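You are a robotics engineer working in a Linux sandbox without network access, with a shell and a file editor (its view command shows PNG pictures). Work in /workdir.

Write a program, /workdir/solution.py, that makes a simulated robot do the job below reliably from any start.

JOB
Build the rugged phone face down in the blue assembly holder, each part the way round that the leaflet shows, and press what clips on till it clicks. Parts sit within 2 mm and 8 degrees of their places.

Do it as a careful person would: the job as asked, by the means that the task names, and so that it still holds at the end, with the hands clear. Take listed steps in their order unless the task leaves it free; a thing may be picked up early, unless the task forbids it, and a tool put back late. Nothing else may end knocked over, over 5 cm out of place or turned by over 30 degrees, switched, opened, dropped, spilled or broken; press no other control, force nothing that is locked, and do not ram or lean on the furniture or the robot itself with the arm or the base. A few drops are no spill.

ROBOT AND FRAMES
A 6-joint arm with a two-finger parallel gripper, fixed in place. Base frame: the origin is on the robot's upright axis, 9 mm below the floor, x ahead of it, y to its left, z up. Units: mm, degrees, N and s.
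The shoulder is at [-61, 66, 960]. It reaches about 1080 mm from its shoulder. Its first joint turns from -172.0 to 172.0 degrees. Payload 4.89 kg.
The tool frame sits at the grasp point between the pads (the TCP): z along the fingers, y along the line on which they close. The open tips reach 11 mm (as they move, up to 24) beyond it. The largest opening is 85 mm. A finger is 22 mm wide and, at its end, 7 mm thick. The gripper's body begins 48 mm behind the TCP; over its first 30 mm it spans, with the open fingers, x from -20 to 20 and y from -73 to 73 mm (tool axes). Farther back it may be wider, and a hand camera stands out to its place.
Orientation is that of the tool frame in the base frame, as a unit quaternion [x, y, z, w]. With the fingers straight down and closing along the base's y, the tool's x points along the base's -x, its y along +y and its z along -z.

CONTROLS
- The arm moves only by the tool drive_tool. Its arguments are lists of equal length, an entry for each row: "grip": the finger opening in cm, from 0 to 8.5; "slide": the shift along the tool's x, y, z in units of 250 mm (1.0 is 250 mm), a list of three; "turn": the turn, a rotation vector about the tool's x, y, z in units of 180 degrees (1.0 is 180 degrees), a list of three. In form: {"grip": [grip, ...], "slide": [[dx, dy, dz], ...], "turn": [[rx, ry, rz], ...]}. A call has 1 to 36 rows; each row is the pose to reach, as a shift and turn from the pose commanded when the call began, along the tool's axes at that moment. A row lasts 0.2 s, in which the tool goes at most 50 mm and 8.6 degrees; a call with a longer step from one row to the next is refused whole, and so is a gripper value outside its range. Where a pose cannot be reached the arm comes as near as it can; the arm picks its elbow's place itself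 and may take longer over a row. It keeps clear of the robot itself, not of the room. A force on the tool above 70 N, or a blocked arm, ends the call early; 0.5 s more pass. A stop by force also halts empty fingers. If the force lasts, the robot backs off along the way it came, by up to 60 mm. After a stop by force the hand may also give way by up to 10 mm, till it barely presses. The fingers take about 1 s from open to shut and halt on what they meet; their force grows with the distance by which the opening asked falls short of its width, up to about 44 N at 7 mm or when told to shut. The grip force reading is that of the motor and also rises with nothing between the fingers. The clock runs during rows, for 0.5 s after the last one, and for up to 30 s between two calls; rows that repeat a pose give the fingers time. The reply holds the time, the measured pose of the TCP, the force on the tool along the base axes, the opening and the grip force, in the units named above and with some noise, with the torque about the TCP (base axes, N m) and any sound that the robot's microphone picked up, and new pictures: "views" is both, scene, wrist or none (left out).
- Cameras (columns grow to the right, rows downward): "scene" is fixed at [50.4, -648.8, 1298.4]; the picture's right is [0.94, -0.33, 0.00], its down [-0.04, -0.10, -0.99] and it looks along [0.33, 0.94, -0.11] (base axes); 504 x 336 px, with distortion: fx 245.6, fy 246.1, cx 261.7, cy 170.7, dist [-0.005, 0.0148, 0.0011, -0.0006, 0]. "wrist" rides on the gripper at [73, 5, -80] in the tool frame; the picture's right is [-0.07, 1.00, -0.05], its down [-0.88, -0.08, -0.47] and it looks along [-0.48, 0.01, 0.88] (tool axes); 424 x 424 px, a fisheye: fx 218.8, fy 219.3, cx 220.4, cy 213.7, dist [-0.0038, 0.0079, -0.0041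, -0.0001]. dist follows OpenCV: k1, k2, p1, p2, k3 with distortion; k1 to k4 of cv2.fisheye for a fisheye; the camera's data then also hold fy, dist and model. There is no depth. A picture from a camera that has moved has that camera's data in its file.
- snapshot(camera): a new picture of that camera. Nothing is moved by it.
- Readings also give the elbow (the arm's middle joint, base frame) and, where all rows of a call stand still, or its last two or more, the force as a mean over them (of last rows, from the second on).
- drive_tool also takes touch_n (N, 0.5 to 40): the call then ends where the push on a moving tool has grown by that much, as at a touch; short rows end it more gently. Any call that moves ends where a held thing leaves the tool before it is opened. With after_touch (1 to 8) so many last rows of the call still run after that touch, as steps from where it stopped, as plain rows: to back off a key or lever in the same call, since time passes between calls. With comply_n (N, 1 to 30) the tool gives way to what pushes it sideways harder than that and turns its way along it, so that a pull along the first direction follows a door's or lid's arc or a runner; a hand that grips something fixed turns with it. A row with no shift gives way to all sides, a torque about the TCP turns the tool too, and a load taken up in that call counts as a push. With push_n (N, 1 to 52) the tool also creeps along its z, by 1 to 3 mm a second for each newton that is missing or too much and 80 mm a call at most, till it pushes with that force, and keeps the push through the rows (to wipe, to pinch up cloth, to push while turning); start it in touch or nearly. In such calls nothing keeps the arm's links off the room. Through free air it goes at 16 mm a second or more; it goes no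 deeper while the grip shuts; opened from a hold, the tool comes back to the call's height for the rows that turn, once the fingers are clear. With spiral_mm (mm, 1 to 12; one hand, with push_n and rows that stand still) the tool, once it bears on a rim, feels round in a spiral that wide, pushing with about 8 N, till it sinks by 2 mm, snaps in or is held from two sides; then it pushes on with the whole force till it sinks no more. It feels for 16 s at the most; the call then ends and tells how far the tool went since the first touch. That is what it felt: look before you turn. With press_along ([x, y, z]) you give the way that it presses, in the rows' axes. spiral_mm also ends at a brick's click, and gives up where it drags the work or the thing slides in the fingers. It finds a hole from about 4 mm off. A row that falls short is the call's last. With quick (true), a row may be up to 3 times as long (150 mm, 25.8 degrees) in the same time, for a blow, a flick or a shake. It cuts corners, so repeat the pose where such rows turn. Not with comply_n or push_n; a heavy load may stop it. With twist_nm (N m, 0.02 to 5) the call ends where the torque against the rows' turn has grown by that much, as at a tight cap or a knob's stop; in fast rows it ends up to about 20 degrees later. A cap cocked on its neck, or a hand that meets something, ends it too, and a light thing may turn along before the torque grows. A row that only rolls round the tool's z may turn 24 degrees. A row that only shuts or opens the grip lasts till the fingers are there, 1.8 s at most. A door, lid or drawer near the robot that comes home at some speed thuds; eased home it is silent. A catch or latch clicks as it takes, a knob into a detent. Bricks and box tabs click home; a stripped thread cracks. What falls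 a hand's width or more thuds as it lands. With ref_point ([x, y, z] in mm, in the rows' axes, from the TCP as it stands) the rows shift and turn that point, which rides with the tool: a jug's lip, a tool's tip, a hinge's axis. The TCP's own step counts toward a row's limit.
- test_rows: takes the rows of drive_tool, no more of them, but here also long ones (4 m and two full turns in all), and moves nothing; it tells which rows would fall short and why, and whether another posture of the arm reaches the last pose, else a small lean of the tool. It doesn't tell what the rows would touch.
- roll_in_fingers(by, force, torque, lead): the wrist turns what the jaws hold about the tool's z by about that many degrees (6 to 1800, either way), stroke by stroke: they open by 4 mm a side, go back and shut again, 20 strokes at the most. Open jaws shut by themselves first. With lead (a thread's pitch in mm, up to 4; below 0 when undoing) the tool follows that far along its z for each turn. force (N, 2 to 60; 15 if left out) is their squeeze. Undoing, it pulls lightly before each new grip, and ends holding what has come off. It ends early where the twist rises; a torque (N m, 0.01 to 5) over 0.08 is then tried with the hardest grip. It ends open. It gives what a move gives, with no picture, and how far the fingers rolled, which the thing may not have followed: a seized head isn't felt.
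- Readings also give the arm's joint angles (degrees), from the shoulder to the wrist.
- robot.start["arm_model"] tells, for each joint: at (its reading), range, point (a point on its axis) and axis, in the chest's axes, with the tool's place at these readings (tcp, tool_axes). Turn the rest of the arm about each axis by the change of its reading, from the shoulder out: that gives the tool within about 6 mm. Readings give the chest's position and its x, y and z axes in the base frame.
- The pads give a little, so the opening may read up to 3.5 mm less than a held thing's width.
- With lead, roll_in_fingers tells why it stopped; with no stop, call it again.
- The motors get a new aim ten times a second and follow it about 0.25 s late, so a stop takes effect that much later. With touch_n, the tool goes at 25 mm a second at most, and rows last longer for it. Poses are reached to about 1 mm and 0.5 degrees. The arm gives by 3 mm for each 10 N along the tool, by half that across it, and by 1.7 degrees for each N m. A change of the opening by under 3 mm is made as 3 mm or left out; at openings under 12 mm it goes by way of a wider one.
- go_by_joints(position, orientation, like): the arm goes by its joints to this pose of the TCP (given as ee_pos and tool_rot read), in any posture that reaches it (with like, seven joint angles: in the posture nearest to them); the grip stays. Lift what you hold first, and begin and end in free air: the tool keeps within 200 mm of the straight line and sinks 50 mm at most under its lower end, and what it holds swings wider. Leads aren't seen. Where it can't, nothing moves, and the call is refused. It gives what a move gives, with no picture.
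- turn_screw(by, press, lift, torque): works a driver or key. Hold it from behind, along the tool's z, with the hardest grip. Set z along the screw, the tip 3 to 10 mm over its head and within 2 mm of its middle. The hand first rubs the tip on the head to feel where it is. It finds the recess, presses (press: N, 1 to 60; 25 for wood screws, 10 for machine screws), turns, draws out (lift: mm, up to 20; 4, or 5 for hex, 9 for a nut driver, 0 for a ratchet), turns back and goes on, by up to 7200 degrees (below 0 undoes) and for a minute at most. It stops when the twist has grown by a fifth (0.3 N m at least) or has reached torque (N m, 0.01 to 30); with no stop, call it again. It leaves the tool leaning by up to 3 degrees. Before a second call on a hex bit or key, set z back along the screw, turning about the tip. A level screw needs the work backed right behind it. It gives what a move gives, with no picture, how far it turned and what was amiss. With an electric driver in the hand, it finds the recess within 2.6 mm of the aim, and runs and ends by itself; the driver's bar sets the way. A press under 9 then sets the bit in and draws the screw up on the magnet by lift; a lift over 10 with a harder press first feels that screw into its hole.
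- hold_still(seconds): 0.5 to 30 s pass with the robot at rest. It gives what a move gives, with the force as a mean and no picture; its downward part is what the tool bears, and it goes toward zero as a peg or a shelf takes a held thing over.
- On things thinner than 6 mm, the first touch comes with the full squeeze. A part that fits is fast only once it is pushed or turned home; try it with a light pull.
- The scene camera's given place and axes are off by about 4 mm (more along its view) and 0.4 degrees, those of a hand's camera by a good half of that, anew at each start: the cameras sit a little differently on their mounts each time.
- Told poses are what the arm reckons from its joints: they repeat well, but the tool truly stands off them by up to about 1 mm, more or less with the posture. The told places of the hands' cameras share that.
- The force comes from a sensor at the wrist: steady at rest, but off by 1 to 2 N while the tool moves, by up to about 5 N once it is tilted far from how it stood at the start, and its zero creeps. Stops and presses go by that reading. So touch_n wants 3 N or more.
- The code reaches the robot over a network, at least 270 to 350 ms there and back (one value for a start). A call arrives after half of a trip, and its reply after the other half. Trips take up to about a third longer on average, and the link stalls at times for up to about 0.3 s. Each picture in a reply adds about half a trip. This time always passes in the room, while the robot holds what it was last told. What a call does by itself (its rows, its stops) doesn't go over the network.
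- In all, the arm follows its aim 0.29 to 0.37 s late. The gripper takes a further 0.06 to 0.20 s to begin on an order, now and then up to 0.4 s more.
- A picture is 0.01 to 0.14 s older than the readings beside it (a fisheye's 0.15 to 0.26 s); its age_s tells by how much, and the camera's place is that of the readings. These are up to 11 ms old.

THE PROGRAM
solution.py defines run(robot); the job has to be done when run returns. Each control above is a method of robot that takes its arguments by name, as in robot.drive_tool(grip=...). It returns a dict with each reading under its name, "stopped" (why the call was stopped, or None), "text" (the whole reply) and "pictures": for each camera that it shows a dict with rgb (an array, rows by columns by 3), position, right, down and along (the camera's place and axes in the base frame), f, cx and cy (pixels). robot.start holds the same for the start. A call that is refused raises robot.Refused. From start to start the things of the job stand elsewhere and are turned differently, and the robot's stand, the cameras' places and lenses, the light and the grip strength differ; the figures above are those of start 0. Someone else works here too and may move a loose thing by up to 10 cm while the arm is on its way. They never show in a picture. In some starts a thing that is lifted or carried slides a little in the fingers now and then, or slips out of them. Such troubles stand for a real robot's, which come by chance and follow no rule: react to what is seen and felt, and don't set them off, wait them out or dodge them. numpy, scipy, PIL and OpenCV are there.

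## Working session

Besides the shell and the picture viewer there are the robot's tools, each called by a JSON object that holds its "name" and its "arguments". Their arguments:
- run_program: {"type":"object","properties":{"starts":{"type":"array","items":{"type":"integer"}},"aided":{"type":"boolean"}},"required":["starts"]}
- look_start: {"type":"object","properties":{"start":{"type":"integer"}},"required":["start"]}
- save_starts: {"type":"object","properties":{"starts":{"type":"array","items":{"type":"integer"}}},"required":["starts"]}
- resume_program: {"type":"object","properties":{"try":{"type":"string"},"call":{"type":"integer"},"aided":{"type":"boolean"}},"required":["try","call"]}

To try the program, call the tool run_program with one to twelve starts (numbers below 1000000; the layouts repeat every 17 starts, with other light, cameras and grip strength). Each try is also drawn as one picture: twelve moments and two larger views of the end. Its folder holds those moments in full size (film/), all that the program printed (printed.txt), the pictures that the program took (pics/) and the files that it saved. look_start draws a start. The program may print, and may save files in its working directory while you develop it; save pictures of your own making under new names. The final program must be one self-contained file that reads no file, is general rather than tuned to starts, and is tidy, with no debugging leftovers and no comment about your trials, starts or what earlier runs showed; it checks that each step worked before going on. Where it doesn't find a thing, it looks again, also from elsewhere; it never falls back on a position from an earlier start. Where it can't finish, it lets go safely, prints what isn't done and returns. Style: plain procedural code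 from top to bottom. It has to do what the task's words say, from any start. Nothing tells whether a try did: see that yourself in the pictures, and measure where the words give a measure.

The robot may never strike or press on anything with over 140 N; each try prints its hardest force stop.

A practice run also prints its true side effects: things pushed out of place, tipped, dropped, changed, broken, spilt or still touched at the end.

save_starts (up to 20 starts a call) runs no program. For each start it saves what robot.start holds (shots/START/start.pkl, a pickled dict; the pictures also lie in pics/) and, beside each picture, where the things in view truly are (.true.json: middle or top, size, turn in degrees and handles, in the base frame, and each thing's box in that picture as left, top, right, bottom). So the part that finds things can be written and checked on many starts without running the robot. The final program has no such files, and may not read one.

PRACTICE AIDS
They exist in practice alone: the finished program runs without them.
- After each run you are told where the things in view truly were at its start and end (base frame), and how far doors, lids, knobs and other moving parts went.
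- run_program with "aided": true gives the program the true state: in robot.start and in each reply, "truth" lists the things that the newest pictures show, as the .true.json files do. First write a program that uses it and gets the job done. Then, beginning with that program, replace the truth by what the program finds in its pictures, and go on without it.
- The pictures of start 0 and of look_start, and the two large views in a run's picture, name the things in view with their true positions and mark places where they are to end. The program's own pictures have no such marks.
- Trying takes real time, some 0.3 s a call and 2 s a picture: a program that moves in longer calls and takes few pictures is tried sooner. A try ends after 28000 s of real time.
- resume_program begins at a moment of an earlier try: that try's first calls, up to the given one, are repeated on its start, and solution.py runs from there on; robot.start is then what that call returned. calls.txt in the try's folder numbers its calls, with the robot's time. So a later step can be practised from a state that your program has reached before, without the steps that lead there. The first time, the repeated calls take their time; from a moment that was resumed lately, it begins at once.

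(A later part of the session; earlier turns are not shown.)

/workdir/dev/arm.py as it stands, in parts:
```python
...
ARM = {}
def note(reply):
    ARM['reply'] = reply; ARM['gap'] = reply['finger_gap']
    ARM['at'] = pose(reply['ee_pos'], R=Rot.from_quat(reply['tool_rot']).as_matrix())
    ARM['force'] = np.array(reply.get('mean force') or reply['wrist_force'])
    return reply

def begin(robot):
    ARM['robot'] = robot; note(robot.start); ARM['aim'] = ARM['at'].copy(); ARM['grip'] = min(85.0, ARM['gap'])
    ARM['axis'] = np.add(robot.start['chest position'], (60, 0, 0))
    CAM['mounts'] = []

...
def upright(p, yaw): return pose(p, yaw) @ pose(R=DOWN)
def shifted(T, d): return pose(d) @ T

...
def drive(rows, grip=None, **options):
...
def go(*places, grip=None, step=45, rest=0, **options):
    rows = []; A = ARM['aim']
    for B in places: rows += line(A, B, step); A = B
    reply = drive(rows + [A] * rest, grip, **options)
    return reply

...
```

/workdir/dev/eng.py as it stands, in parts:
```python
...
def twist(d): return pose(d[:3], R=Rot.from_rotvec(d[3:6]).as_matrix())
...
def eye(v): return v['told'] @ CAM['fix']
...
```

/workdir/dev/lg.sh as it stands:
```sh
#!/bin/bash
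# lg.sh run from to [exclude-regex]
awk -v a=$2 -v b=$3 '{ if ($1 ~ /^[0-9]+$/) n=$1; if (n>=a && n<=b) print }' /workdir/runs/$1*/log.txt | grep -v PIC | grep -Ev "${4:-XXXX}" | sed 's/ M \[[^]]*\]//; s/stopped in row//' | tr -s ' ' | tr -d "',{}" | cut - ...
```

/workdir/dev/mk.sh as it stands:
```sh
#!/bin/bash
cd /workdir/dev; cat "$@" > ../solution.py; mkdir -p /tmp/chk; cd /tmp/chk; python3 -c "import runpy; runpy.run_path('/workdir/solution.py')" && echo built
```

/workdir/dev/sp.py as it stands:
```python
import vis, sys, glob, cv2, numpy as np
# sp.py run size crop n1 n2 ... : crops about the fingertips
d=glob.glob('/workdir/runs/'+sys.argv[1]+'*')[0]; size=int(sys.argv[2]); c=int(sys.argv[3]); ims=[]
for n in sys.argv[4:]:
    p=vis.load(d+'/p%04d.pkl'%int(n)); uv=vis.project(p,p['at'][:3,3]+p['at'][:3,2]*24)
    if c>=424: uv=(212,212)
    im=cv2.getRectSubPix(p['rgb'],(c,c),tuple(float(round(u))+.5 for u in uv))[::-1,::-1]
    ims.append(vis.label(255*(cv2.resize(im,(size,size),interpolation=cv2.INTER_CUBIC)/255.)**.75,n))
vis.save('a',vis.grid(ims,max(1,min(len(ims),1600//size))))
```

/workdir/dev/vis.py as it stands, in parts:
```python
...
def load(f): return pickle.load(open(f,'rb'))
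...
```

View /workdir/pics/leaf.png

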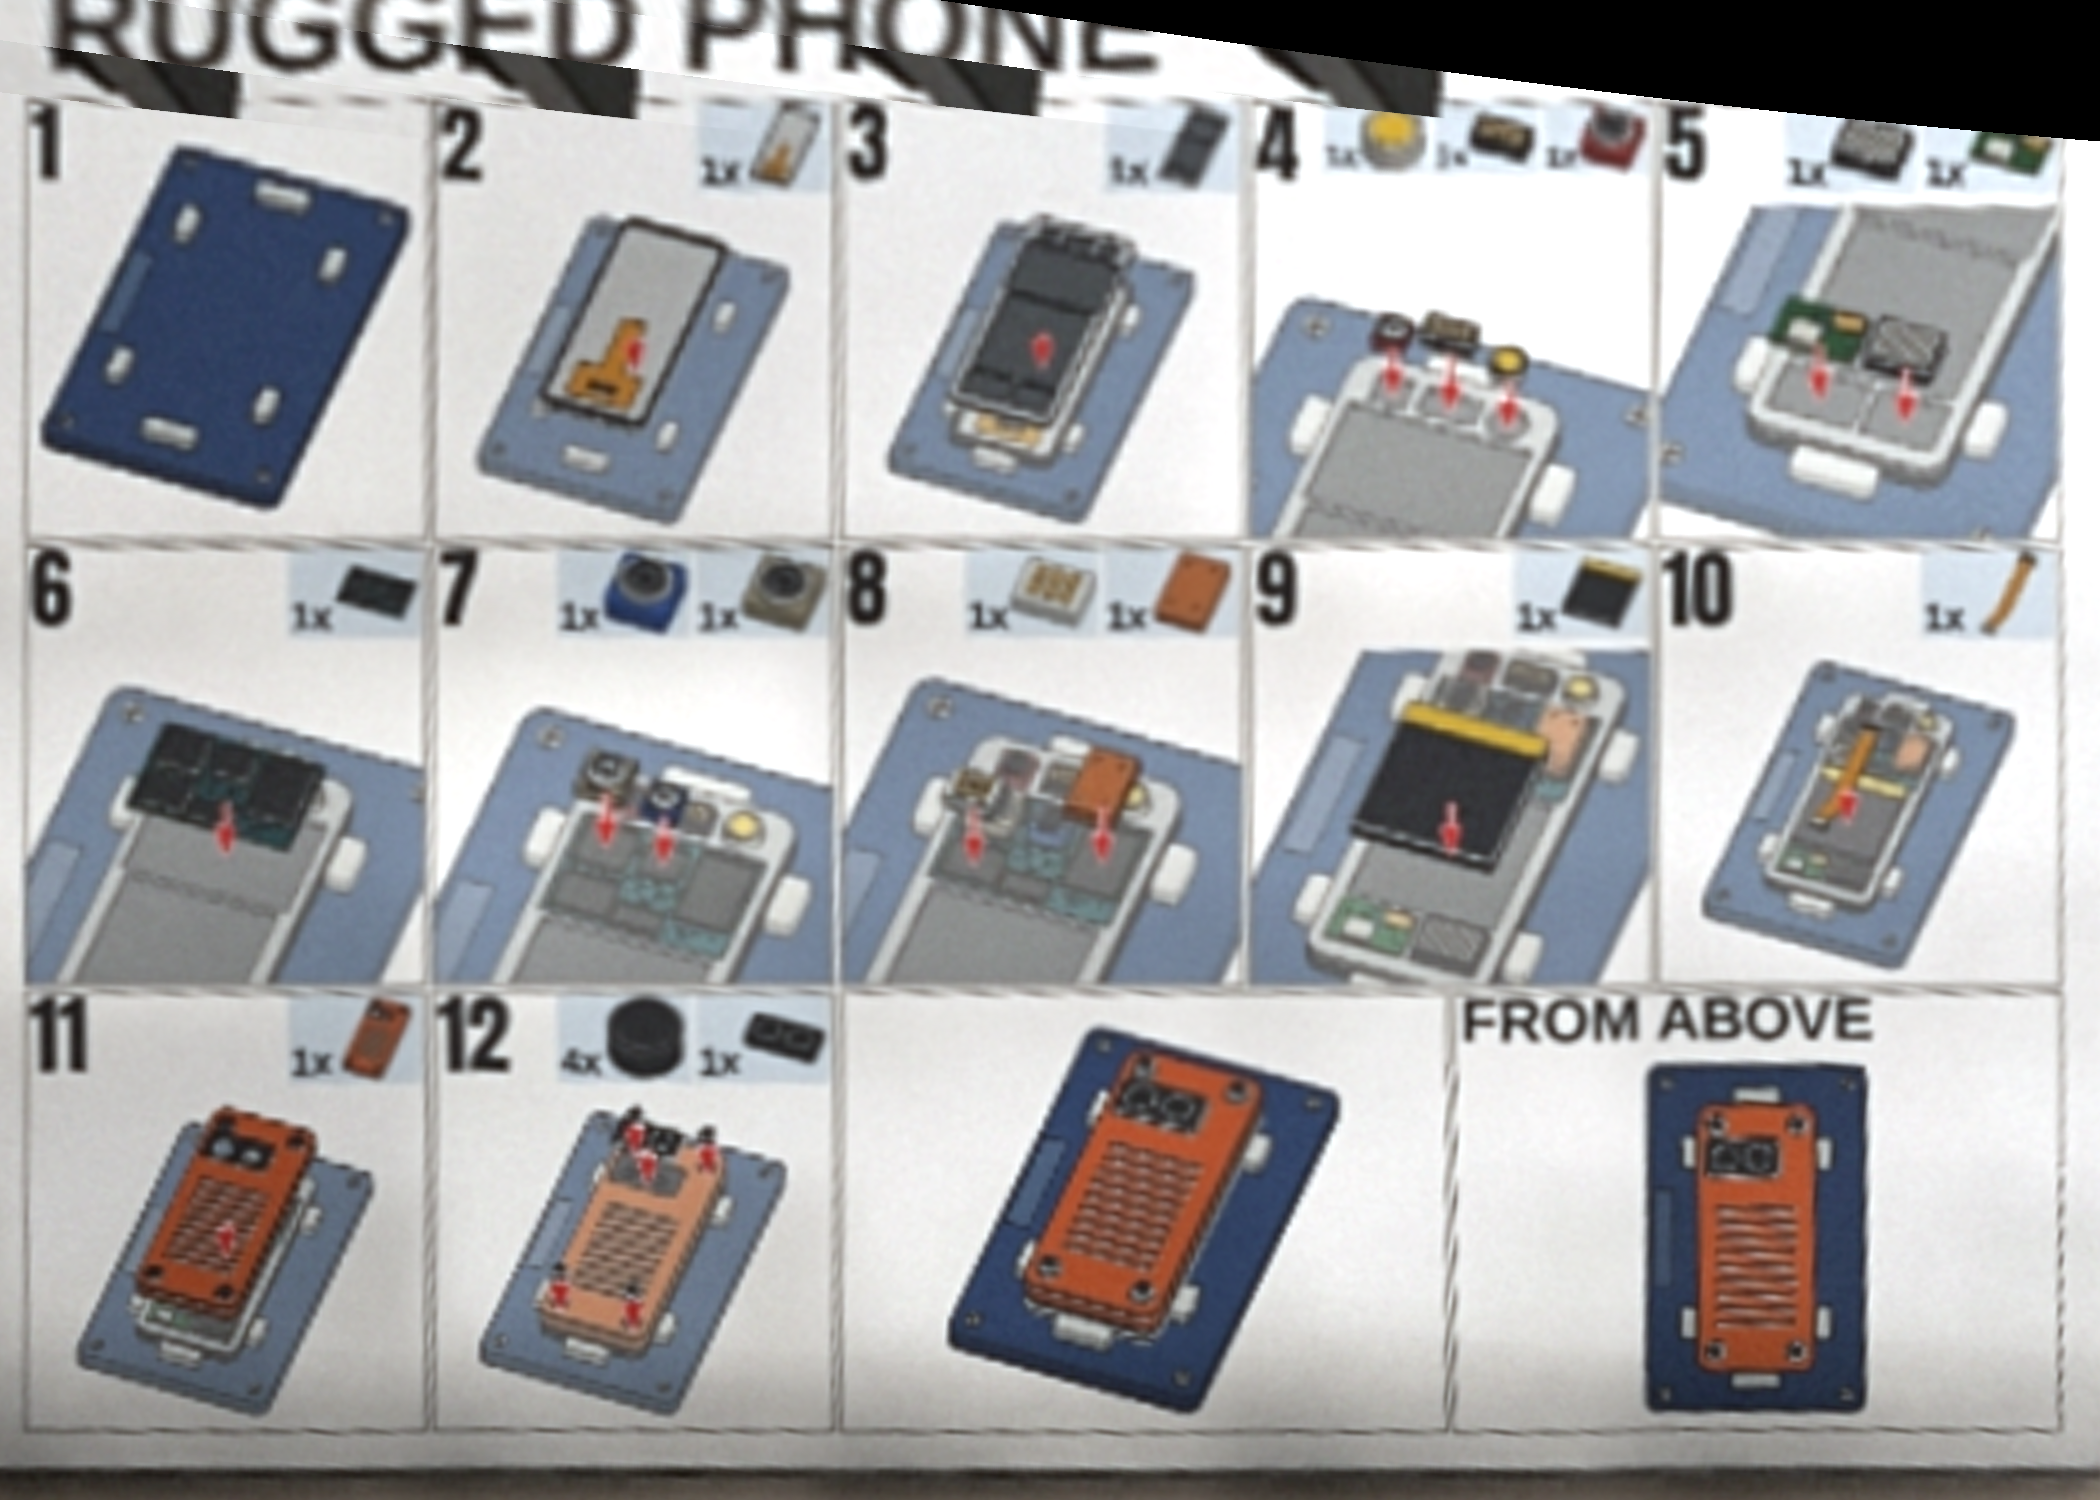

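{"name": "look_start", "arguments": {"start": 14}}

```text
time_s: 0.0
ee_pos: [585.9, 207.3, 1050.6]
tool_rot: [0.0, 1.0, 0.0, -0.001]
wrist_force: [0.0, 0.0, 0.0]
moment: [0.0, 0.0, 0.0]
finger_gap: 85.1
grasp_force: 0.1
joint angles: [7.8, 9.1, 0.0, 93.7, 102.7, 90.0, 7.8]
elbow: [125.9, 16.1, 1379.9]
chest position: [-0.1, 0.1, 959.9]
chest axes: [[1.0, 0.0, 0.0], [0.0, 1.0, 0.0], [0.0, 0.0, 1.0]]
pictures: runs/010_start14/pics/000_scene.png, runs/010_start14/pics/000_wrist.png
```

```bash
cd /workdir; ls runs/009_start14 | head -80; ls runs/009_start14/film; cat runs/009_start14/printed.txt | tail -20; dev/lg.sh 009 28 75
```

```text
calls.txt
film
film.png
log.txt
p0002.pkl
p0004.pkl
p0006.pkl
p0008.pkl
p0010.pkl
p0012.pkl
p0014.pkl
p0016.pkl
p0018.pkl
p0020.pkl
p0022.pkl
p0024.pkl
p0026.pkl
p0031.pkl
p0033.pkl
p0035.pkl
p0038.pkl
p0040.pkl
p0050.pkl
p0052.pkl
p0065.pkl
p0067.pkl
p0075.pkl
p0077.pkl
p0080.pkl
p0082.pkl
p0096.pkl
p0098.pkl
p0111.pkl
p0113.pkl
p0121.pkl
p0123.pkl
p0126.pkl
p0128.pkl
p0135.pkl
p0137.pkl
p0150.pkl
p0152.pkl
p0160.pkl
p0162.pkl
p0165.pkl
p0167.pkl
p0174.pkl
p0176.pkl
p0189.pkl
p0191.pkl
p0199.pkl
p0201.pkl
p0204.pkl
p0206.pkl
p0213.pkl
p0215.pkl
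pics
printed.txt
solution.py
state_ear.pk
state_frame.pk
state_screen.pk
state_selfie.pk
00_0s.png
01_19s.png
02_51s.png
03_70s.png
04_93s.png
05_123s.png
06_158s.png
07_187s.png
08_249s.png
09_307s.png
10_390s.png
11_444s.png
Traceback (most recent call last):
  File "solution.py", line 388, in run
    for n in ('screen', 'frame', 'ear', 'selfie', 'motor', 'port', 'ringer', 'logic'): do(n)
                                                                                       ~~^^^
  File "solution.py", line 358, in do
    U, sc = refine([v], B, len(B) - 1, (0, 1, 5) if sym < 5 else (0, 1), (1.2, 0)); log('held', brief(inv(hand(v) @ held) @ U), sc); held = inv(hand(v)) @ U; B[-1] = (SHAPES[n], U)
            ~~~~~~^^^^^^^^^^^^^^^^^^^^^^^^^^^^^^^^^^^^^^^^^^^^^^^^^^^^^^^^^^^^^^^^
  File "solution.py", line 302, in refine
    T, s, qs = fit([dict(v, rgb=blur(v['rgb'], b)) for v in vs] if b else vs, bodies, i, JOB['s'], COLOURS, free)
               ~~~^^^^^^^^^^^^^^^^^^^^^^^^^^^^^^^^^^^^^^^^^^^^^^^^^^^^^^^^^^^^^^^^^^^^^^^^^^^^^^^^^^^^^^^^^^^^^^^
  File "solution.py", line 149, in fit
    d[free] = np.linalg.solve(H[np.ix_(free, free)] + 1e-3 * np.eye(len(free)), g[free])
                              ~^^^^^^^^^^^^^^^^^^^^
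TypeError: 'int' object is not subscriptable
28 setup/probe 53.4 touch_n: 3 [601.1 380.9 774.0] F [-0.3 0.8 0.6] gap 0.0 0.0 34.1 8: TOUCH
29 setup/probe 54.6 [600.9 381.0 788.5] F [-0.2 0.6 -0.6] gap 0.0 0.0 34.4 
# dz 0.25866316321889826
30 setup 56.9 [651.0 130.7 830.1] F [-0.3 1.1 -0.1] gap 0.0 0.0 33.6 
32 setup 59.6 [651.2 210.4 830.4] F [-0.5 0.4 0.0] gap 0.0 0.0 34.1 
34 setup 62.5 [571.3 131.4 800.0] F [-0.2 0.9 0.0] gap 0.0 0.0 33.9 
36 do 67.2 [525.3 652.5 809.5] F [-0.4 0.6 0.2] gap 0.0 0.0 33.5 
37 do/stereo 70.0 [589.3 653.4 788.3] F [-0.01 1.13 -0.13] gap 78.8 79.2 0.1 
39 do/stereo 72.4 [524.1 653.1 788.4] F [0.08 1.04 0.28] gap 78.8 79.2 0.1 
# screen found [523.61 651.94 752.7 ] [ 0. 0. -89.56] [0.93 0.91]
41 do/probe 75.5 [542.7 652.4 784.3] F [-0.02 0.77 0.52] gap 0.0 0.0 34.5 
42 do/probe 77.9 touch_n: 3 [542.7 652.2 780.4] F [0.4 0.9 0.8] gap 0.0 0.0 36.7 8: TOUCH
43 do/probe 79.0 [542.4 652.2 795.6] F [-0.2 0.9 0.6] gap 0.0 0.0 34.8 
# probe screen (0 20 4) 3.6069780587259546
44 do 80.8 [523.9 651.9 785.9] F [0.03 0.41 0.46] gap 60.8 60.7 0.1 
45 do 82.5 [524.0 652.0 774.4] F [0.1 0.3 0.4] gap 60.8 60.7 0.0 
46 do/settle 83.6 [523.9 651.8 773.5] F [-0.5 0.2 0.6] gap 60.8 60.7 0.0 
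47 do/settle 84.8 [523.9 651.8 774.5] F [0.0 0.9 0.4] gap 60.8 60.7 0.1 
48 do 86.7 [523.9 651.8 774.6] F [0.23 0.73 1.09] gap 45.8 46.0 0.5 
49 do 88.8 [523.8 651.9 799.6] F [-0.1 0.9 -0.4] gap 45.8 46.0 0.0 
# held [0.32 0.36 0. ] [-0. 0. 0.44] [0.13]
51 do 93.0 [601.2 380.7 779.9] F [0.22 0.79 0.32] gap 45.8 46.0 0.1 
# held [1.6 1.7 0. ] [-0. -0. -0.82] [0.54]
# parent [0. 0.01 0. ] [ 0. 0. -0.02] [0.76]
53 do 95.5 [599.5 382.3 778.9] F [-0.5 0.6 0.8] gap 45.8 46.0 0.0 
54 do/settle 96.6 [599.4 383.1 778.9] F [-0.8 0.6 0.7] gap 45.8 46.0 0.0 
55 do/settle 97.8 [598.4 382.2 778.8] F [-0.2 0.8 0.2] gap 45.8 46.0 0.1 
56 do/settle 99.0 [599.3 382.2 778.7] F [-0.2 0.4 0.0] gap 45.8 46.0 0.1 
57 do/settle 100.1 [599.5 383.0 779.0] F [0.2 0.9 0.1] gap 45.8 46.0 0.1 
# hover [-0.36 0.41 7.46] [-0.01 -0.22 -0.36]
58 do 103.7 touch_n: 3 [599.4 383.3 771.9] F [-0.3 0.4 0.4] gap 45.8 46.0 0.0 14: TOUCH
# touch [-0.67 0.34 0.36] [-0.01 -0.22 -0.36]
59 do 106.2 push_n: 4 [599.6 383.4 771.7] F [-1.17 0.02 4.0] gap 45.8 46.0 0.0 
# push4 [-0.85 0.61 0.16] [0.11 0.01 0.21]
60 do 123.4 push_n: 10 spiral_mm: 1.5 [599.0 382.5 771.5] F [-0.23 0.46 8.24] gap 45.8 46.0 0.5 the tool went since the first touch: [-0.7 -1.0 -0.1]
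# spiral [-0.09 -0.07 -0.05] [ 0.12 0.23 -0.02]
61 do 126.0 push_n: 1.5 [598.5 382.0 771.8] F [0.4 1.01 2.4] gap 45.8 46.0 0.0 
# push1 [ 0.35 -0.75 0.24] [-0.22 0.25 -0.02]
62 do 127.9 [598.6 382.1 771.7] F [-0.03 0.67 0.64] gap 58.8 58.7 0.1 
63 do 129.5 [598.4 381.9 786.1] F [0.4 0.9 0.3] gap 58.8 58.7 0.0 
64 do/check/stereo 131.4 [665.5 387.4 785.6] F [0.07 0.58 0.45] gap 78.8 78.8 0.0 
66 do/check/stereo 133.8 [600.4 381.0 785.5] F [-0.18 0.83 0.62] gap 78.8 78.8 0.1 
# placed [-0.49 1.21 1.11] [ 0. 0. -0.1] [0.86 0.9 ]
# placed6 [-0.46 2.28 0.45] [-2.18 2.16 -0.1 ] [0.86 0.9 ] [[[524.0 656.0 755.0] [54.0 122.0 4.0] -89.0 0 [753.0 757.0]]]
68 do 138.8 [601.4 381.9 789.4] F [-0.58 0.94 0.67] gap 0.0 0.0 36.6 
69 do 141.8 touch_n: 3 [601.8 381.8 774.1] F [-0.5 0.6 0.8] gap 0.0 0.0 36.3 
# top -4.71454299589675
70 do 144.8 push_n: 10 [602.0 381.8 773.8] F [-2.46 -0.55 9.76] gap 0.0 0.0 36.3 
# top 10 [-0.23 0.27 -5.01]
71 do 147.7 push_n: 25 [602.0 381.8 773.8] F [-5.8 -2.38 23.73] gap 0.0 0.0 36.4 
# top 25 [-0.23 0.27 -5.01]
72 do 150.6 push_n: 48 [602.0 381.8 773.7] F [-11.1 -5.04 45.36] gap 0.0 0.0 36.5 
# top 48 [-0.23 0.27 -5.11]
73 do 153.2 [601.7 381.7 787.0] F [-0.6 0.2 -0.1] gap 0.0 0.0 36.4 
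74 do/check/stereo 155.1 [666.3 387.3 785.1] F [0.09 0.54 0.44] gap 78.8 79.6 0.0 
```

```bash
cd /workdir/dev; python3 sp.py 009 780 424 38 40
```

```text
(no output)
```

View /workdir/pics/a.png

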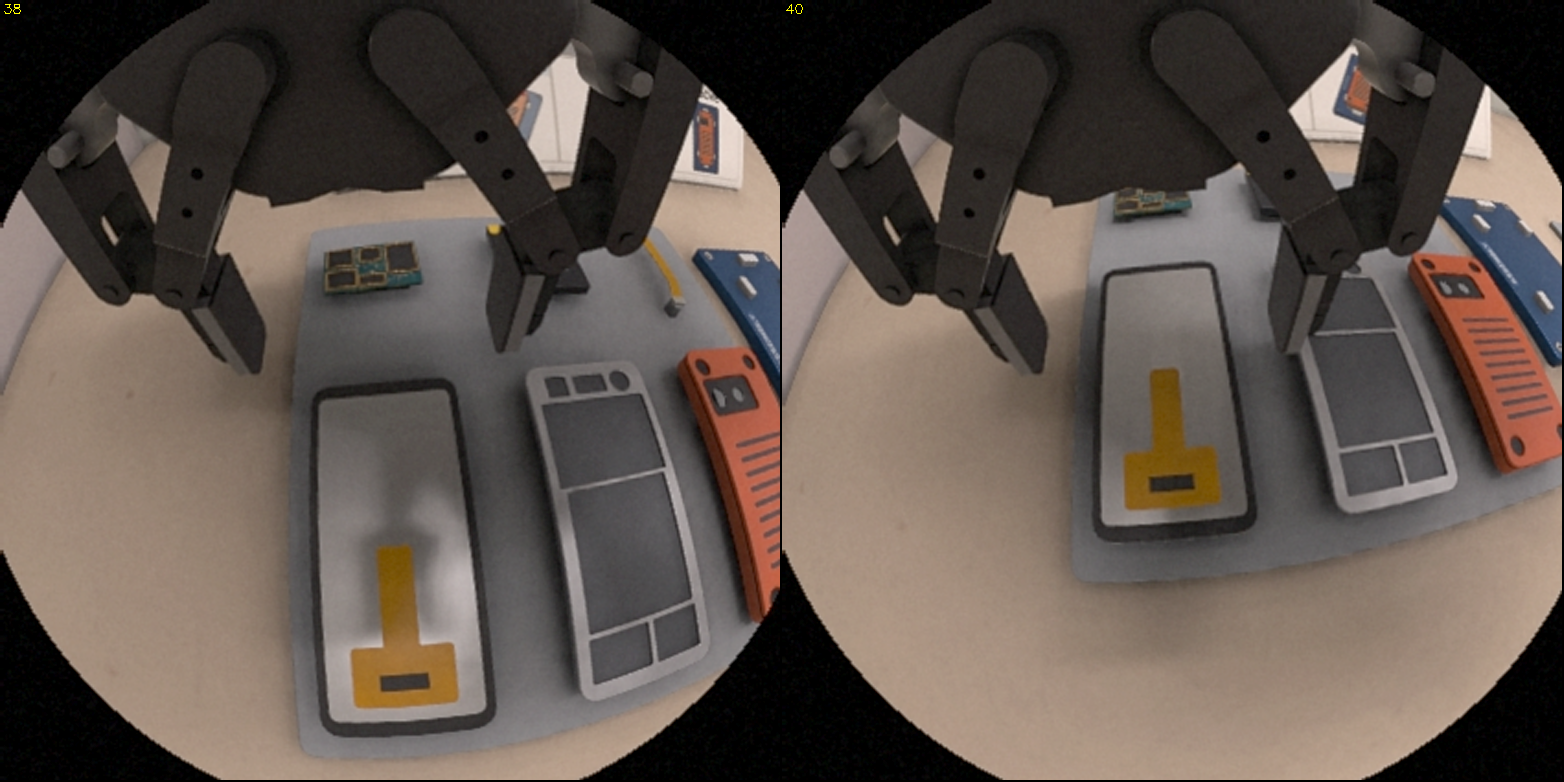

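```bash
cd /workdir/dev; cat > exp2.py <<'E'
def run(robot):
    begin(robot); out = {}
    T = upright((600, 380, 830), 0); go(T, rest=2, grip=20)
    def rec(k): out.setdefault(k, []).append(np.r_[ARM['aim'][:3, 3] - T[:3, 3], ARM['at'][:3, 3] - T[:3, 3], Rot.from_matrix(ARM['at'][:3,:3] @ ARM['aim'][:3,:3].T).as_rotvec(degrees=True), ARM['reply']['time_s']])
    for ax in range(3):
        e = np.eye(3)[ax]
        for a in list(np.arange(0, 3, .15)) + list(np.arange(3, -.1, -.15)):
            go(shifted(T, a * e)); rec('steps%d' % ax)
    rng = np.random.default_rng(0); P = rng.uniform(-3, 3, (16, 3))
    for p in P:
        B = shifted(T, p); go(shifted(B, (0, 0, 10)), B, step=5, rest=1); rec('above')
        note(robot.hold_still(seconds=2)); rec('above+2s')
    for p in P:
        B = shifted(T, p); go(shifted(B, (0, 0, 10))); go(B, step=1, rest=1); rec('slow')
    for p in P:
        B = shifted(T, p); go(shifted(B, (4, 4, 4)), B, step=3, rest=1); rec('diag')
    for p in P:
        B = shifted(T, p); drive([shifted(B, a * (-1) ** (k // 2) * np.array([1, 1, 1])) for k, a in enumerate(np.linspace(2, 0, 20))] + [B]); rec('degauss')
    for p in P[:8]:
        B = shifted(T, P[0]); go(shifted(B, 5 * p)); go(B, rest=1); rec('same')
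    _pk.dump(out, open('out.pk', 'wb'))
E
./mk.sh eng.py models.py arm.py hook.py exp2.py; python3 -c "
import pickle
J,C,A,n,T=pickle.load(open('/workdir/runs/009_start14/state_screen.pk','rb'))
print(J['s'])
for k,t in T.items(): print(t)
"
```

```text
built
0.9273515649904588
{'name': 'touch screen module', 'centre': [524.0, 656.0, 755.0], 'size': [54.0, 122.0, 4.0], 'yaw': -89.0, 'tilt': 0, 'foot_top_z': [753.0, 757.0]}
{'name': 'logic board', 'centre': [652.0, 656.0, 755.0], 'size': [46.0, 31.0, 3.0], 'yaw': -87.0, 'tilt': 0, 'foot_top_z': [753.0, 756.0]}
{'name': 'ringer speaker', 'centre': [590.0, 103.0, 757.0], 'size': [19.0, 15.0, 6.0], 'yaw': 93.0, 'tilt': 0, 'foot_top_z': [754.0, 760.0]}
{'name': 'green port board', 'centre': [541.0, 239.0, 757.0], 'size': [22.0, 15.0, 5.0], 'yaw': 64.0, 'tilt': 0, 'foot_top_z': [754.0, 760.0]}
{'name': 'rugged phone battery', 'centre': [651.0, 573.0, 756.0], 'size': [43.0, 48.0, 6.0], 'yaw': -90.0, 'tilt': 0, 'foot_top_z': [753.0, 759.0]}
{'name': 'metal mid frame', 'centre': [524.0, 572.0, 756.0], 'size': [54.0, 122.0, 5.0], 'yaw': -90.0, 'tilt': 0, 'foot_top_z': [753.0, 758.0]}
{'name': 'large camera', 'centre': [637.0, 99.0, 757.0], 'size': [12.0, 12.0, 6.0], 'yaw': 67.0, 'tilt': 0, 'foot_top_z': [754.0, 760.0]}
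{'name': 'copper shield can', 'centre': [640.0, 147.0, 757.0], 'size': [13.0, 20.0, 5.0], 'yaw': -91.0, 'tilt': 0, 'foot_top_z': [754.0, 759.0]}
{'name': 'white card reader', 'centre': [587.0, 196.0, 757.0], 'size': [13.0, 10.0, 5.0], 'yaw': -114.0, 'tilt': 0, 'foot_top_z': [754.0, 759.0]}
{'name': 'orange link strip', 'centre': [652.0, 494.0, 756.0], 'size': [14.0, 67.0, 5.0], 'yaw': -90.0, 'tilt': 0, 'foot_top_z': [753.0, 758.0]}
{'name': 'orange back shell', 'centre': [525.0, 492.0, 758.0], 'size': [54.0, 122.0, 9.0], 'yaw': -90.0, 'tilt': 0, 'foot_top_z': [754.0, 762.0]}
{'name': 'black lens guard', 'centre': [535.0, 172.0, 757.0], 'size': [33.0, 18.0, 5.0], 'yaw': -91.0, 'tilt': 0, 'foot_top_z': [754.0, 759.0]}
{'name': 'module board', 'centre': [562.0, 172.0, 748.0], 'size': [198.0, 233.0, 13.0], 'yaw': -91.0, 'tilt': 0, 'foot_top_z': [741.0, 754.0]}
{'name': 'square microscope column', 'centre': [570.0, -43.0, 766.0], 'size': [31.0, 31.0, 184.0], 'yaw': -85.0, 'tilt': 90, 'foot_top_z': [751.0, 782.0]}
{'name': 'stand parts board', 'centre': [628.0, -111.0, 748.0], 'size': [200.0, 320.0, 15.0], 'yaw': -85.0, 'tilt': 0, 'foot_top_z': [741.0, 756.0]}
{'name': 'stereo microscope head', 'centre': [746.0, -129.0, 798.0], 'size': [89.0, 94.0, 102.0], 'yaw': -85.0, 'tilt': 0, 'foot_top_z': [747.0, 849.0]}
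{'name': 'ear speaker', 'centre': [644.0, 243.0, 757.0], 'size': [14.0, 7.0, 5.0], 'yaw': -23.0, 'tilt': 0, 'foot_top_z': [754.0, 760.0]}
{'name': 'coin motor', 'centre': [486.0, 242.0, 757.0], 'size': [9.0, 9.0, 5.0], 'yaw': 87.0, 'tilt': 0, 'foot_top_z': [754.0, 760.0]}
{'name': 'black rubber bumper', 'centre': [484.0, 104.0, 757.0], 'size': [8.0, 8.0, 5.0], 'yaw': 89.0, 'tilt': 0, 'foot_top_z': [754.0, 760.0]}
{'name': 'black rubber bumper', 'centre': [483.0, 197.0, 757.0], 'size': [8.0, 8.0, 5.0], 'yaw': -91.0, 'tilt': 0, 'foot_top_z': [754.0, 760.0]}
{'name': 'red selfie camera', 'centre': [590.0, 239.0, 757.0], 'size': [8.0, 8.0, 6.0], 'yaw': -83.0, 'tilt': 0, 'foot_top_z': [754.0, 760.0]}
{'name': 'blue wide camera', 'centre': [641.0, 193.0, 757.0], 'size': [9.0, 9.0, 6.0], 'yaw': -91.0, 'tilt': 0, 'foot_top_z': [754.0, 760.0]}
{'name': 'phone parts board', 'centre': [575.0, 572.0, 750.0], 'size': [237.0, 250.0, 19.0], 'yaw': -90.0, 'tilt': 0, 'foot_top_z': [741.0, 760.0]}
{'name': 'leaflet', 'centre': [870.0, 482.0, 876.0], 'size': [426.0, 195.0, 269.0], 'yaw': -82.0, 'tilt': 0, 'foot_top_z': [741.0, 1010.0]}
{'name': 'black rubber bumper', 'centre': [586.0, 145.0, 757.0], 'size': [8.0, 8.0, 5.0], 'yaw': 92.0, 'tilt': 0, 'foot_top_z': [754.0, 760.0]}
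```

{"name": "run_program", "arguments": {"starts": [14], "aided": true}}

```text
start 14: the program ran to its end; ended at 435 s after 236 calls; force stops 0; side effects: none; picture: runs/011_start14/film.png
truly, at the start (base frame, mm): touch screen module middle [524.0, 653.0, 755.0], turned -90.0 degrees; logic board middle [652.0, 656.0, 755.0], turned -87.0 degrees; ringer speaker middle [590.0, 103.0, 757.0], turned 93.0 degrees; green port board middle [541.0, 239.0, 757.0], turned 64.0 degrees; rugged phone battery middle [651.0, 573.0, 756.0], turned -90.0 degrees; metal mid frame middle [524.0, 572.0, 756.0], turned -90.0 degrees; large camera middle [637.0, 99.0, 757.0], turned 67.0 degrees; copper shield can middle [640.0, 147.0, 757.0], turned -91.0 degrees; white card reader middle [587.0, 196.0, 757.0], turned -114.0 degrees; orange link strip middle [652.0, 494.0, 756.0], turned -90.0 degrees; orange back shell middle [525.0, 492.0, 758.0], turned -90.0 degrees; black lens guard middle [535.0, 172.0, 757.0], turned -91.0 degrees; module board middle [562.0, 172.0, 748.0], turned -91.0 degrees; square microscope column middle [570.0, -43.0, 766.0], turned -85.0 degrees; stand parts board middle [628.0, -111.0, 748.0], turned -85.0 degrees; leaflet middle [870.0, 482.0, 876.0], turned -82.0 degrees
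truly, at the end (base frame, mm): touch screen module middle [524.0, 653.0, 755.0], turned -90.0 degrees; logic board middle [652.0, 656.0, 755.0], turned -87.0 degrees; red selfie camera middle [590.0, 239.0, 757.0], turned -83.0 degrees; ear speaker middle [644.0, 243.0, 757.0], turned -23.0 degrees; coin motor middle [486.0, 242.0, 757.0], turned 87.0 degrees; ringer speaker middle [590.0, 103.0, 757.0], turned 93.0 degrees; green port board middle [541.0, 239.0, 757.0], turned 64.0 degrees; rugged phone battery middle [651.0, 573.0, 756.0], turned -90.0 degrees; metal mid frame middle [524.0, 572.0, 756.0], turned -90.0 degrees; large camera middle [637.0, 99.0, 757.0], turned 67.0 degrees; blue wide camera middle [641.0, 193.0, 757.0], turned -91.0 degrees; copper shield can middle [640.0, 147.0, 757.0], turned -91.0 degrees; white card reader middle [587.0, 196.0, 757.0], turned -114.0 degrees; orange link strip middle [652.0, 494.0, 756.0], turned -90.0 degrees; orange back shell middle [525.0, 492.0, 758.0], turned -90.0 degrees; black lens guard middle [535.0, 172.0, 757.0], turned -91.0 degrees
```

```bash
cd /workdir/dev; python3 -c "
import pickle, numpy as np
np.set_printoptions(precision=2,suppress=True,linewidth=220)
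o=pickle.load(open('/workdir/runs/011_start14/out.pk','rb'))
for k,v in o.items():
    v=np.array(v)
    if k.startswith('steps'):
        a=int(k[-1]); print(k, ' '.join('%.1f'%x for x in v[:,3+a]), '| other std', (v[:,3:6]-v[:,:3]).std(0))
    else:
        e=v[:,3:6]-v[:,:3]; print(k,'mean',e.mean(0),'std',e.std(0),'rot',v[:,6:9].mean(0),v[:,6:9].std(0))
"
```

```text
steps0 0.4 0.4 0.4 0.3 0.3 0.4 1.4 1.4 1.4 1.3 1.3 1.3 1.3 1.3 2.3 2.3 2.3 2.3 2.3 2.3 2.3 2.3 2.3 2.3 2.3 2.3 2.3 2.3 1.1 1.1 1.1 1.1 1.1 1.1 1.1 1.1 1.1 0.2 0.2 0.2 0.2 | other std [0.34 0.05 0.06]
steps1 -0.1 -0.1 -0.1 -0.1 1.3 1.3 1.3 1.3 1.3 1.3 1.3 1.3 2.0 2.0 2.0 2.0 2.0 2.0 2.0 3.0 3.0 3.0 3.0 3.0 1.9 2.0 2.0 2.0 2.0 2.0 2.0 1.0 1.0 1.0 1.0 1.0 1.0 1.0 0.0 0.0 0.0 | other std [0.16 0.34 0.11]
steps2 -0.4 -0.4 -0.4 0.8 0.7 0.7 0.7 0.7 0.7 0.7 0.7 0.7 0.7 1.9 1.8 1.8 1.8 1.8 1.8 1.8 1.8 1.8 1.8 1.8 1.8 1.8 1.8 1.8 1.8 1.8 0.5 0.7 0.6 0.6 0.6 0.6 0.6 0.6 -0.4 -0.3 -0.4 | other std [0.08 0.04 0.38]
above mean [-0.01  0.12  0.03] std [0.2  0.26 0.25] rot [ 0.   -0.11 -0.11] [0. 0. 0.]
above+2s mean [0.02 0.13 0.11] std [0.2  0.21 0.24] rot [ 0.   -0.11 -0.11] [0. 0. 0.]
slow mean [-0.23  0.29 -0.12] std [0.23 0.29 0.27] rot [ 0.   -0.11 -0.11] [0. 0. 0.]
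diag mean [-0.23  0.28  0.08] std [0.24 0.24 0.28] rot [ 0.   -0.11 -0.11] [0. 0. 0.]
degauss mean [-0.49  0.48 -0.05] std [0.28 0.36 0.34] rot [ 0.   -0.11 -0.11] [0. 0. 0.]
same mean [-0.6   0.12  0.14] std [0.19 0.21 0.3 ] rot [ 0.   -0.11 -0.11] [0. 0. 0.]
```

```bash
cd /workdir/dev; python3 -c "
import pickle, numpy as np
np.set_printoptions(precision=2,suppress=True,linewidth=220)
o=pickle.load(open('/workdir/runs/011_start14/out.pk','rb'))
A=np.array(o['above'])
for ax in range(3):
  i=np.argsort(A[:,ax]); print('aim     ',A[i,ax])
  for k in ('above','above+2s','slow','diag','degauss'): print('%-8s'%k,np.array(o[k])[i,3+ax]-A[i,ax])
print(np.array(o['same'])[:,:6])
for k in ('above','slow','diag','degauss'):
  v=np.array(o[k]); print(k); print((v[:,3:6]-v[:,:3]).T)
"; head -12 /workdir/runs/011_start14/calls.txt | cut -c1-300
```

```text
aim      [-2.9  -2.25 -1.95 -1.2  -0.85 -0.08  0.57  0.64  0.69  0.82  1.13  1.33  2.14  2.34  2.61  2.89]
above    [ 0.1   0.25  0.15  0.2   0.15 -0.22 -0.17 -0.14 -0.19  0.28 -0.43  0.17 -0.04  0.06 -0.11 -0.19]
above+2s [ 0.2   0.35  0.15  0.2   0.05 -0.12 -0.17 -0.14 -0.19  0.28 -0.43  0.17  0.06  0.06 -0.11 -0.09]
slow     [-0.3  -0.15 -0.75  0.   -0.35  0.18 -0.37  0.16 -0.09 -0.22 -0.33 -0.53 -0.24 -0.34 -0.11 -0.19]
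diag     [-0.3  -0.55 -0.05 -0.4  -0.55 -0.22 -0.37  0.06 -0.39  0.38 -0.13 -0.43 -0.14 -0.34  0.09 -0.39]
degauss  [ 0.   -0.55 -0.15 -0.3  -0.45 -0.22 -0.37 -0.54 -0.79 -0.22 -0.63 -0.73 -0.34 -1.04 -0.81 -0.79]
aim      [-2.8  -1.64 -1.38 -0.97 -0.7  -0.67 -0.46  0.15  0.43  1.02  1.11  1.38  1.88  1.9   2.18  2.34]
above    [-0.2   0.24  0.18  0.07  0.4   0.37  0.06  0.25 -0.43 -0.02  0.19  0.02 -0.18  0.3   0.02  0.66]
above+2s [-0.2   0.24  0.18  0.07  0.4   0.27  0.16  0.25 -0.33  0.08  0.19  0.02 -0.08  0.2   0.02  0.56]
slow     [-0.1   0.34  0.08 -0.13  0.6  -0.03  0.66  0.45  0.57  0.38  0.69 -0.18  0.52  0.3   0.02  0.46]
diag     [ 0.5   0.14  0.18  0.37  0.7   0.47 -0.14  0.65  0.17 -0.02  0.39  0.22 -0.08  0.4   0.12  0.36]
degauss  [-0.1   0.24 -0.02  0.87  0.4   0.37  0.06  0.85  0.97  0.08  0.39  0.72  0.62  0.9   0.42  0.96]
aim      [-2.98 -2.83 -2.75 -2.19 -1.14 -1.07 -0.65  0.25  0.26  0.74  0.88  0.9   1.38  2.48  2.6   2.98]
above    [-0.02 -0.57  0.15 -0.01 -0.06  0.27  0.05 -0.05  0.34 -0.24 -0.08  0.1   0.32 -0.18 -0.    0.52]
above+2s [ 0.08 -0.47  0.15 -0.01  0.04  0.37  0.15  0.15  0.34 -0.14  0.02  0.3   0.42 -0.18  0.1   0.52]
slow     [-0.42 -0.27 -0.45 -0.01  0.24  0.37 -0.25 -0.25  0.04 -0.44  0.02  0.3  -0.08 -0.48  0.1  -0.28]
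diag     [ 0.28 -0.17  0.15 -0.41  0.34 -0.33  0.35 -0.15  0.24  0.16  0.52 -0.3   0.12  0.52 -0.    0.02]
degauss  [ 0.58 -0.17 -0.05 -0.31 -0.26  0.37  0.45  0.05 -0.26 -0.34 -0.08 -0.5  -0.18 -0.48  0.5  -0.08]
[[ 0.82 -1.38 -2.75  0.   -1.3  -2.3 ]
 [ 0.82 -1.38 -2.75  0.2  -1.2  -2.9 ]
 [ 0.82 -1.38 -2.75  0.4  -1.3  -2.7 ]
 [ 0.82 -1.38 -2.75 -0.1  -1.   -3.2 ]
 [ 0.82 -1.38 -2.75  0.5  -0.9  -2.4 ]
 [ 0.82 -1.38 -2.75  0.2  -1.5  -2.3 ]
 [ 0.82 -1.38 -2.75  0.4  -1.5  -2.4 ]
 [ 0.82 -1.38 -2.75  0.2  -1.4  -2.7 ]]
above
[[ 0.28  0.1  -0.14 -0.11 -0.04  0.15  0.2   0.25 -0.19 -0.19 -0.43  0.17 -0.22  0.15 -0.17  0.06]
 [ 0.18 -0.18  0.02  0.3  -0.2   0.02  0.06 -0.02  0.4   0.19  0.37  0.25  0.66 -0.43  0.07  0.24]
 [ 0.15 -0.18  0.34 -0.02  0.32 -0.05 -0.57 -0.08  0.52  0.1  -0.01 -0.06 -0.    0.27  0.05 -0.24]]
slow
[[-0.22 -0.3   0.16 -0.11 -0.24 -0.75  0.   -0.15 -0.09 -0.19 -0.33 -0.53  0.18 -0.35 -0.37 -0.34]
 [ 0.08  0.52 -0.18  0.3  -0.1   0.02  0.66  0.38  0.6   0.69 -0.03  0.45  0.46  0.57 -0.13  0.34]
 [-0.45 -0.48  0.04 -0.42 -0.08 -0.25 -0.27  0.02 -0.28  0.3  -0.01  0.24  0.1   0.37 -0.25 -0.44]]
diag
[[ 0.38 -0.3   0.06  0.09 -0.14 -0.05 -0.4  -0.55 -0.39 -0.39 -0.13 -0.43 -0.22 -0.55 -0.37 -0.34]
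 [ 0.18 -0.08  0.22  0.4   0.5   0.12 -0.14 -0.02  0.7   0.39  0.47  0.65  0.36  0.17  0.37  0.14]
 [ 0.15  0.52  0.24  0.28  0.12 -0.15 -0.17  0.52  0.02 -0.3  -0.41  0.34 -0.   -0.33  0.35  0.16]]
degauss
[[-0.22  0.   -0.54 -0.81 -0.34 -0.15 -0.3  -0.55 -0.79 -0.79 -0.63 -0.73 -0.22 -0.45 -0.37 -1.04]
 [-0.02  0.62  0.72  0.9  -0.1   0.42  0.06  0.08  0.4   0.39  0.37  0.85  0.96  0.97  0.87  0.24]
 [-0.05 -0.48 -0.26  0.58 -0.18  0.05 -0.17 -0.08 -0.08 -0.5  -0.31 -0.26  0.5   0.37  0.45 -0.34]]
1 2.6 s drive_tool
2 3.8 s drive_tool
3 5.0 s drive_tool
4 6.2 s drive_tool
5 7.3 s drive_tool
6 8.5 s drive_tool
7 9.6 s drive_tool
8 10.8 s drive_tool
9 11.9 s drive_tool
10 13.0 s drive_tool
11 14.2 s drive_tool
12 15.3 s drive_tool
```

```bash
cd /workdir/dev; cat > exp2.py <<'E'
def run(robot):
    begin(robot); out = {}
    T = upright((600, 380, 830), 0); go(T, rest=2, grip=20)
    def rec(k): out.setdefault(k, []).append(np.r_[ARM['aim'][:3, 3] - T[:3, 3], ARM['at'][:3, 3] - T[:3, 3], Rot.from_matrix(ARM['at'][:3,:3] @ ARM['aim'][:3,:3].T).as_rotvec(degrees=True), ARM['reply']['time_s']])
    def jump(B):
        r = note(robot.go_by_joints(position=B[:3, 3].tolist(), orientation=Rot.from_matrix(B[:3, :3]).as_quat().tolist(), like=ARM['reply']['joint angles'])); ARM['aim'] = B; return r
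    rng = np.random.default_rng(0); P = rng.uniform(-3, 3, (12, 3)).round(1)
    try:
      for p in P:
        B = shifted(T, p); r = jump(B); rec('joints'); go(shifted(B, (0, 0, -5)), step=1); rec('down')
      print(r['text'])
      for a in np.arange(0, 2, .1): jump(shifted(T, (a, 0, 0))); rec('stepsJ')
    except robot.Refused as e: print(e)
    for name, opt in (('comply', dict(comply_n=20)), ('touch', dict(touch_n=5)), ('quick', dict(quick=True))):
        go(T)
        for a in np.arange(.2, 3, .2): go(shifted(T, (a, 0, 0)), **opt); rec('steps' + name)
    go(T)
    for k in range(20):
        go(shifted(T, (1, 0, 0)), T); rec('stepsroll1')
    for k in range(20):
        go(shifted(T, (3, 0, 0)), T); rec('stepsroll3')
    for a in np.arange(0, 3, .15): go(upright(T[:3, 3], a)); rec('rotz')
    go(T)
    for a in np.arange(0, 3, .15): go(T @ twist(np.radians([0, 0, 0, a, 0, 0]))); rec('rotx')
    T = upright((600, 380, 830), 35); go(T, rest=2)
    for a in np.arange(0, 4, .2): go(shifted(T, (a, 0, 0))); rec('steps35')
    _pk.dump(out, open('out.pk', 'wb'))
E
./mk.sh eng.py models.py arm.py hook.py exp2.py
```

```text
built
```

{"name": "run_program", "arguments": {"starts": [14], "aided": true}}

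```text
start 14: the program ran to its end; ended at 244 s after 193 calls; force stops 0; side effects: none; picture: runs/012_start14/film.png
truly, at the start (base frame, mm): touch screen module middle [524.0, 653.0, 755.0], turned -90.0 degrees; logic board middle [652.0, 656.0, 755.0], turned -87.0 degrees; ringer speaker middle [590.0, 103.0, 757.0], turned 93.0 degrees; green port board middle [541.0, 239.0, 757.0], turned 64.0 degrees; rugged phone battery middle [651.0, 573.0, 756.0], turned -90.0 degrees; metal mid frame middle [524.0, 572.0, 756.0], turned -90.0 degrees; large camera middle [637.0, 99.0, 757.0], turned 67.0 degrees; copper shield can middle [640.0, 147.0, 757.0], turned -91.0 degrees; white card reader middle [587.0, 196.0, 757.0], turned -114.0 degrees; orange link strip middle [652.0, 494.0, 756.0], turned -90.0 degrees; orange back shell middle [525.0, 492.0, 758.0], turned -90.0 degrees; black lens guard middle [535.0, 172.0, 757.0], turned -91.0 degrees; module board middle [562.0, 172.0, 748.0], turned -91.0 degrees; square microscope column middle [570.0, -43.0, 766.0], turned -85.0 degrees; stand parts board middle [628.0, -111.0, 748.0], turned -85.0 degrees; leaflet middle [870.0, 482.0, 876.0], turned -82.0 degrees
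truly, at the end (base frame, mm): touch screen module middle [524.0, 653.0, 755.0], turned -90.0 degrees; logic board middle [652.0, 656.0, 755.0], turned -87.0 degrees; red selfie camera middle [590.0, 239.0, 757.0], turned -83.0 degrees; ear speaker middle [644.0, 243.0, 757.0], turned -23.0 degrees; coin motor middle [486.0, 242.0, 757.0], turned 87.0 degrees; ringer speaker middle [590.0, 103.0, 757.0], turned 93.0 degrees; green port board middle [541.0, 239.0, 757.0], turned 64.0 degrees; rugged phone battery middle [651.0, 573.0, 756.0], turned -90.0 degrees; metal mid frame middle [524.0, 572.0, 756.0], turned -90.0 degrees; blue wide camera middle [641.0, 193.0, 757.0], turned -91.0 degrees; copper shield can middle [640.0, 147.0, 757.0], turned -91.0 degrees; white card reader middle [587.0, 196.0, 757.0], turned -114.0 degrees; orange link strip middle [652.0, 494.0, 756.0], turned -90.0 degrees; orange back shell middle [525.0, 492.0, 758.0], turned -90.0 degrees; black lens guard middle [535.0, 172.0, 757.0], turned -91.0 degrees; black rubber bumper middle [586.0, 145.0, 757.0], turned 92.0 degrees
time_s: 38.2
ee_pos: [600.7, 379.8, 829.0]
tool_rot: [0.001, 1.0, 0.0, 0.001]
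wrist_force: [-0.2, 0.8, 0.4]
moment: [-0.11, -0.03, -0.01]
finger_gap: 20.5
grasp_force: 0.1
joint angles: [23.4, 34.0, 0.0, 94.0, 128.1, 90.0, 23.5]
elbow: [276.1, 101.0, 1312.1]
chest position: [-0.1, 0.1, 959.9]
chest axes: [[1.0, 0.0, 0.0], [0.0, 1.0, 0.0], [0.0, 0.0, 1.0]]
```

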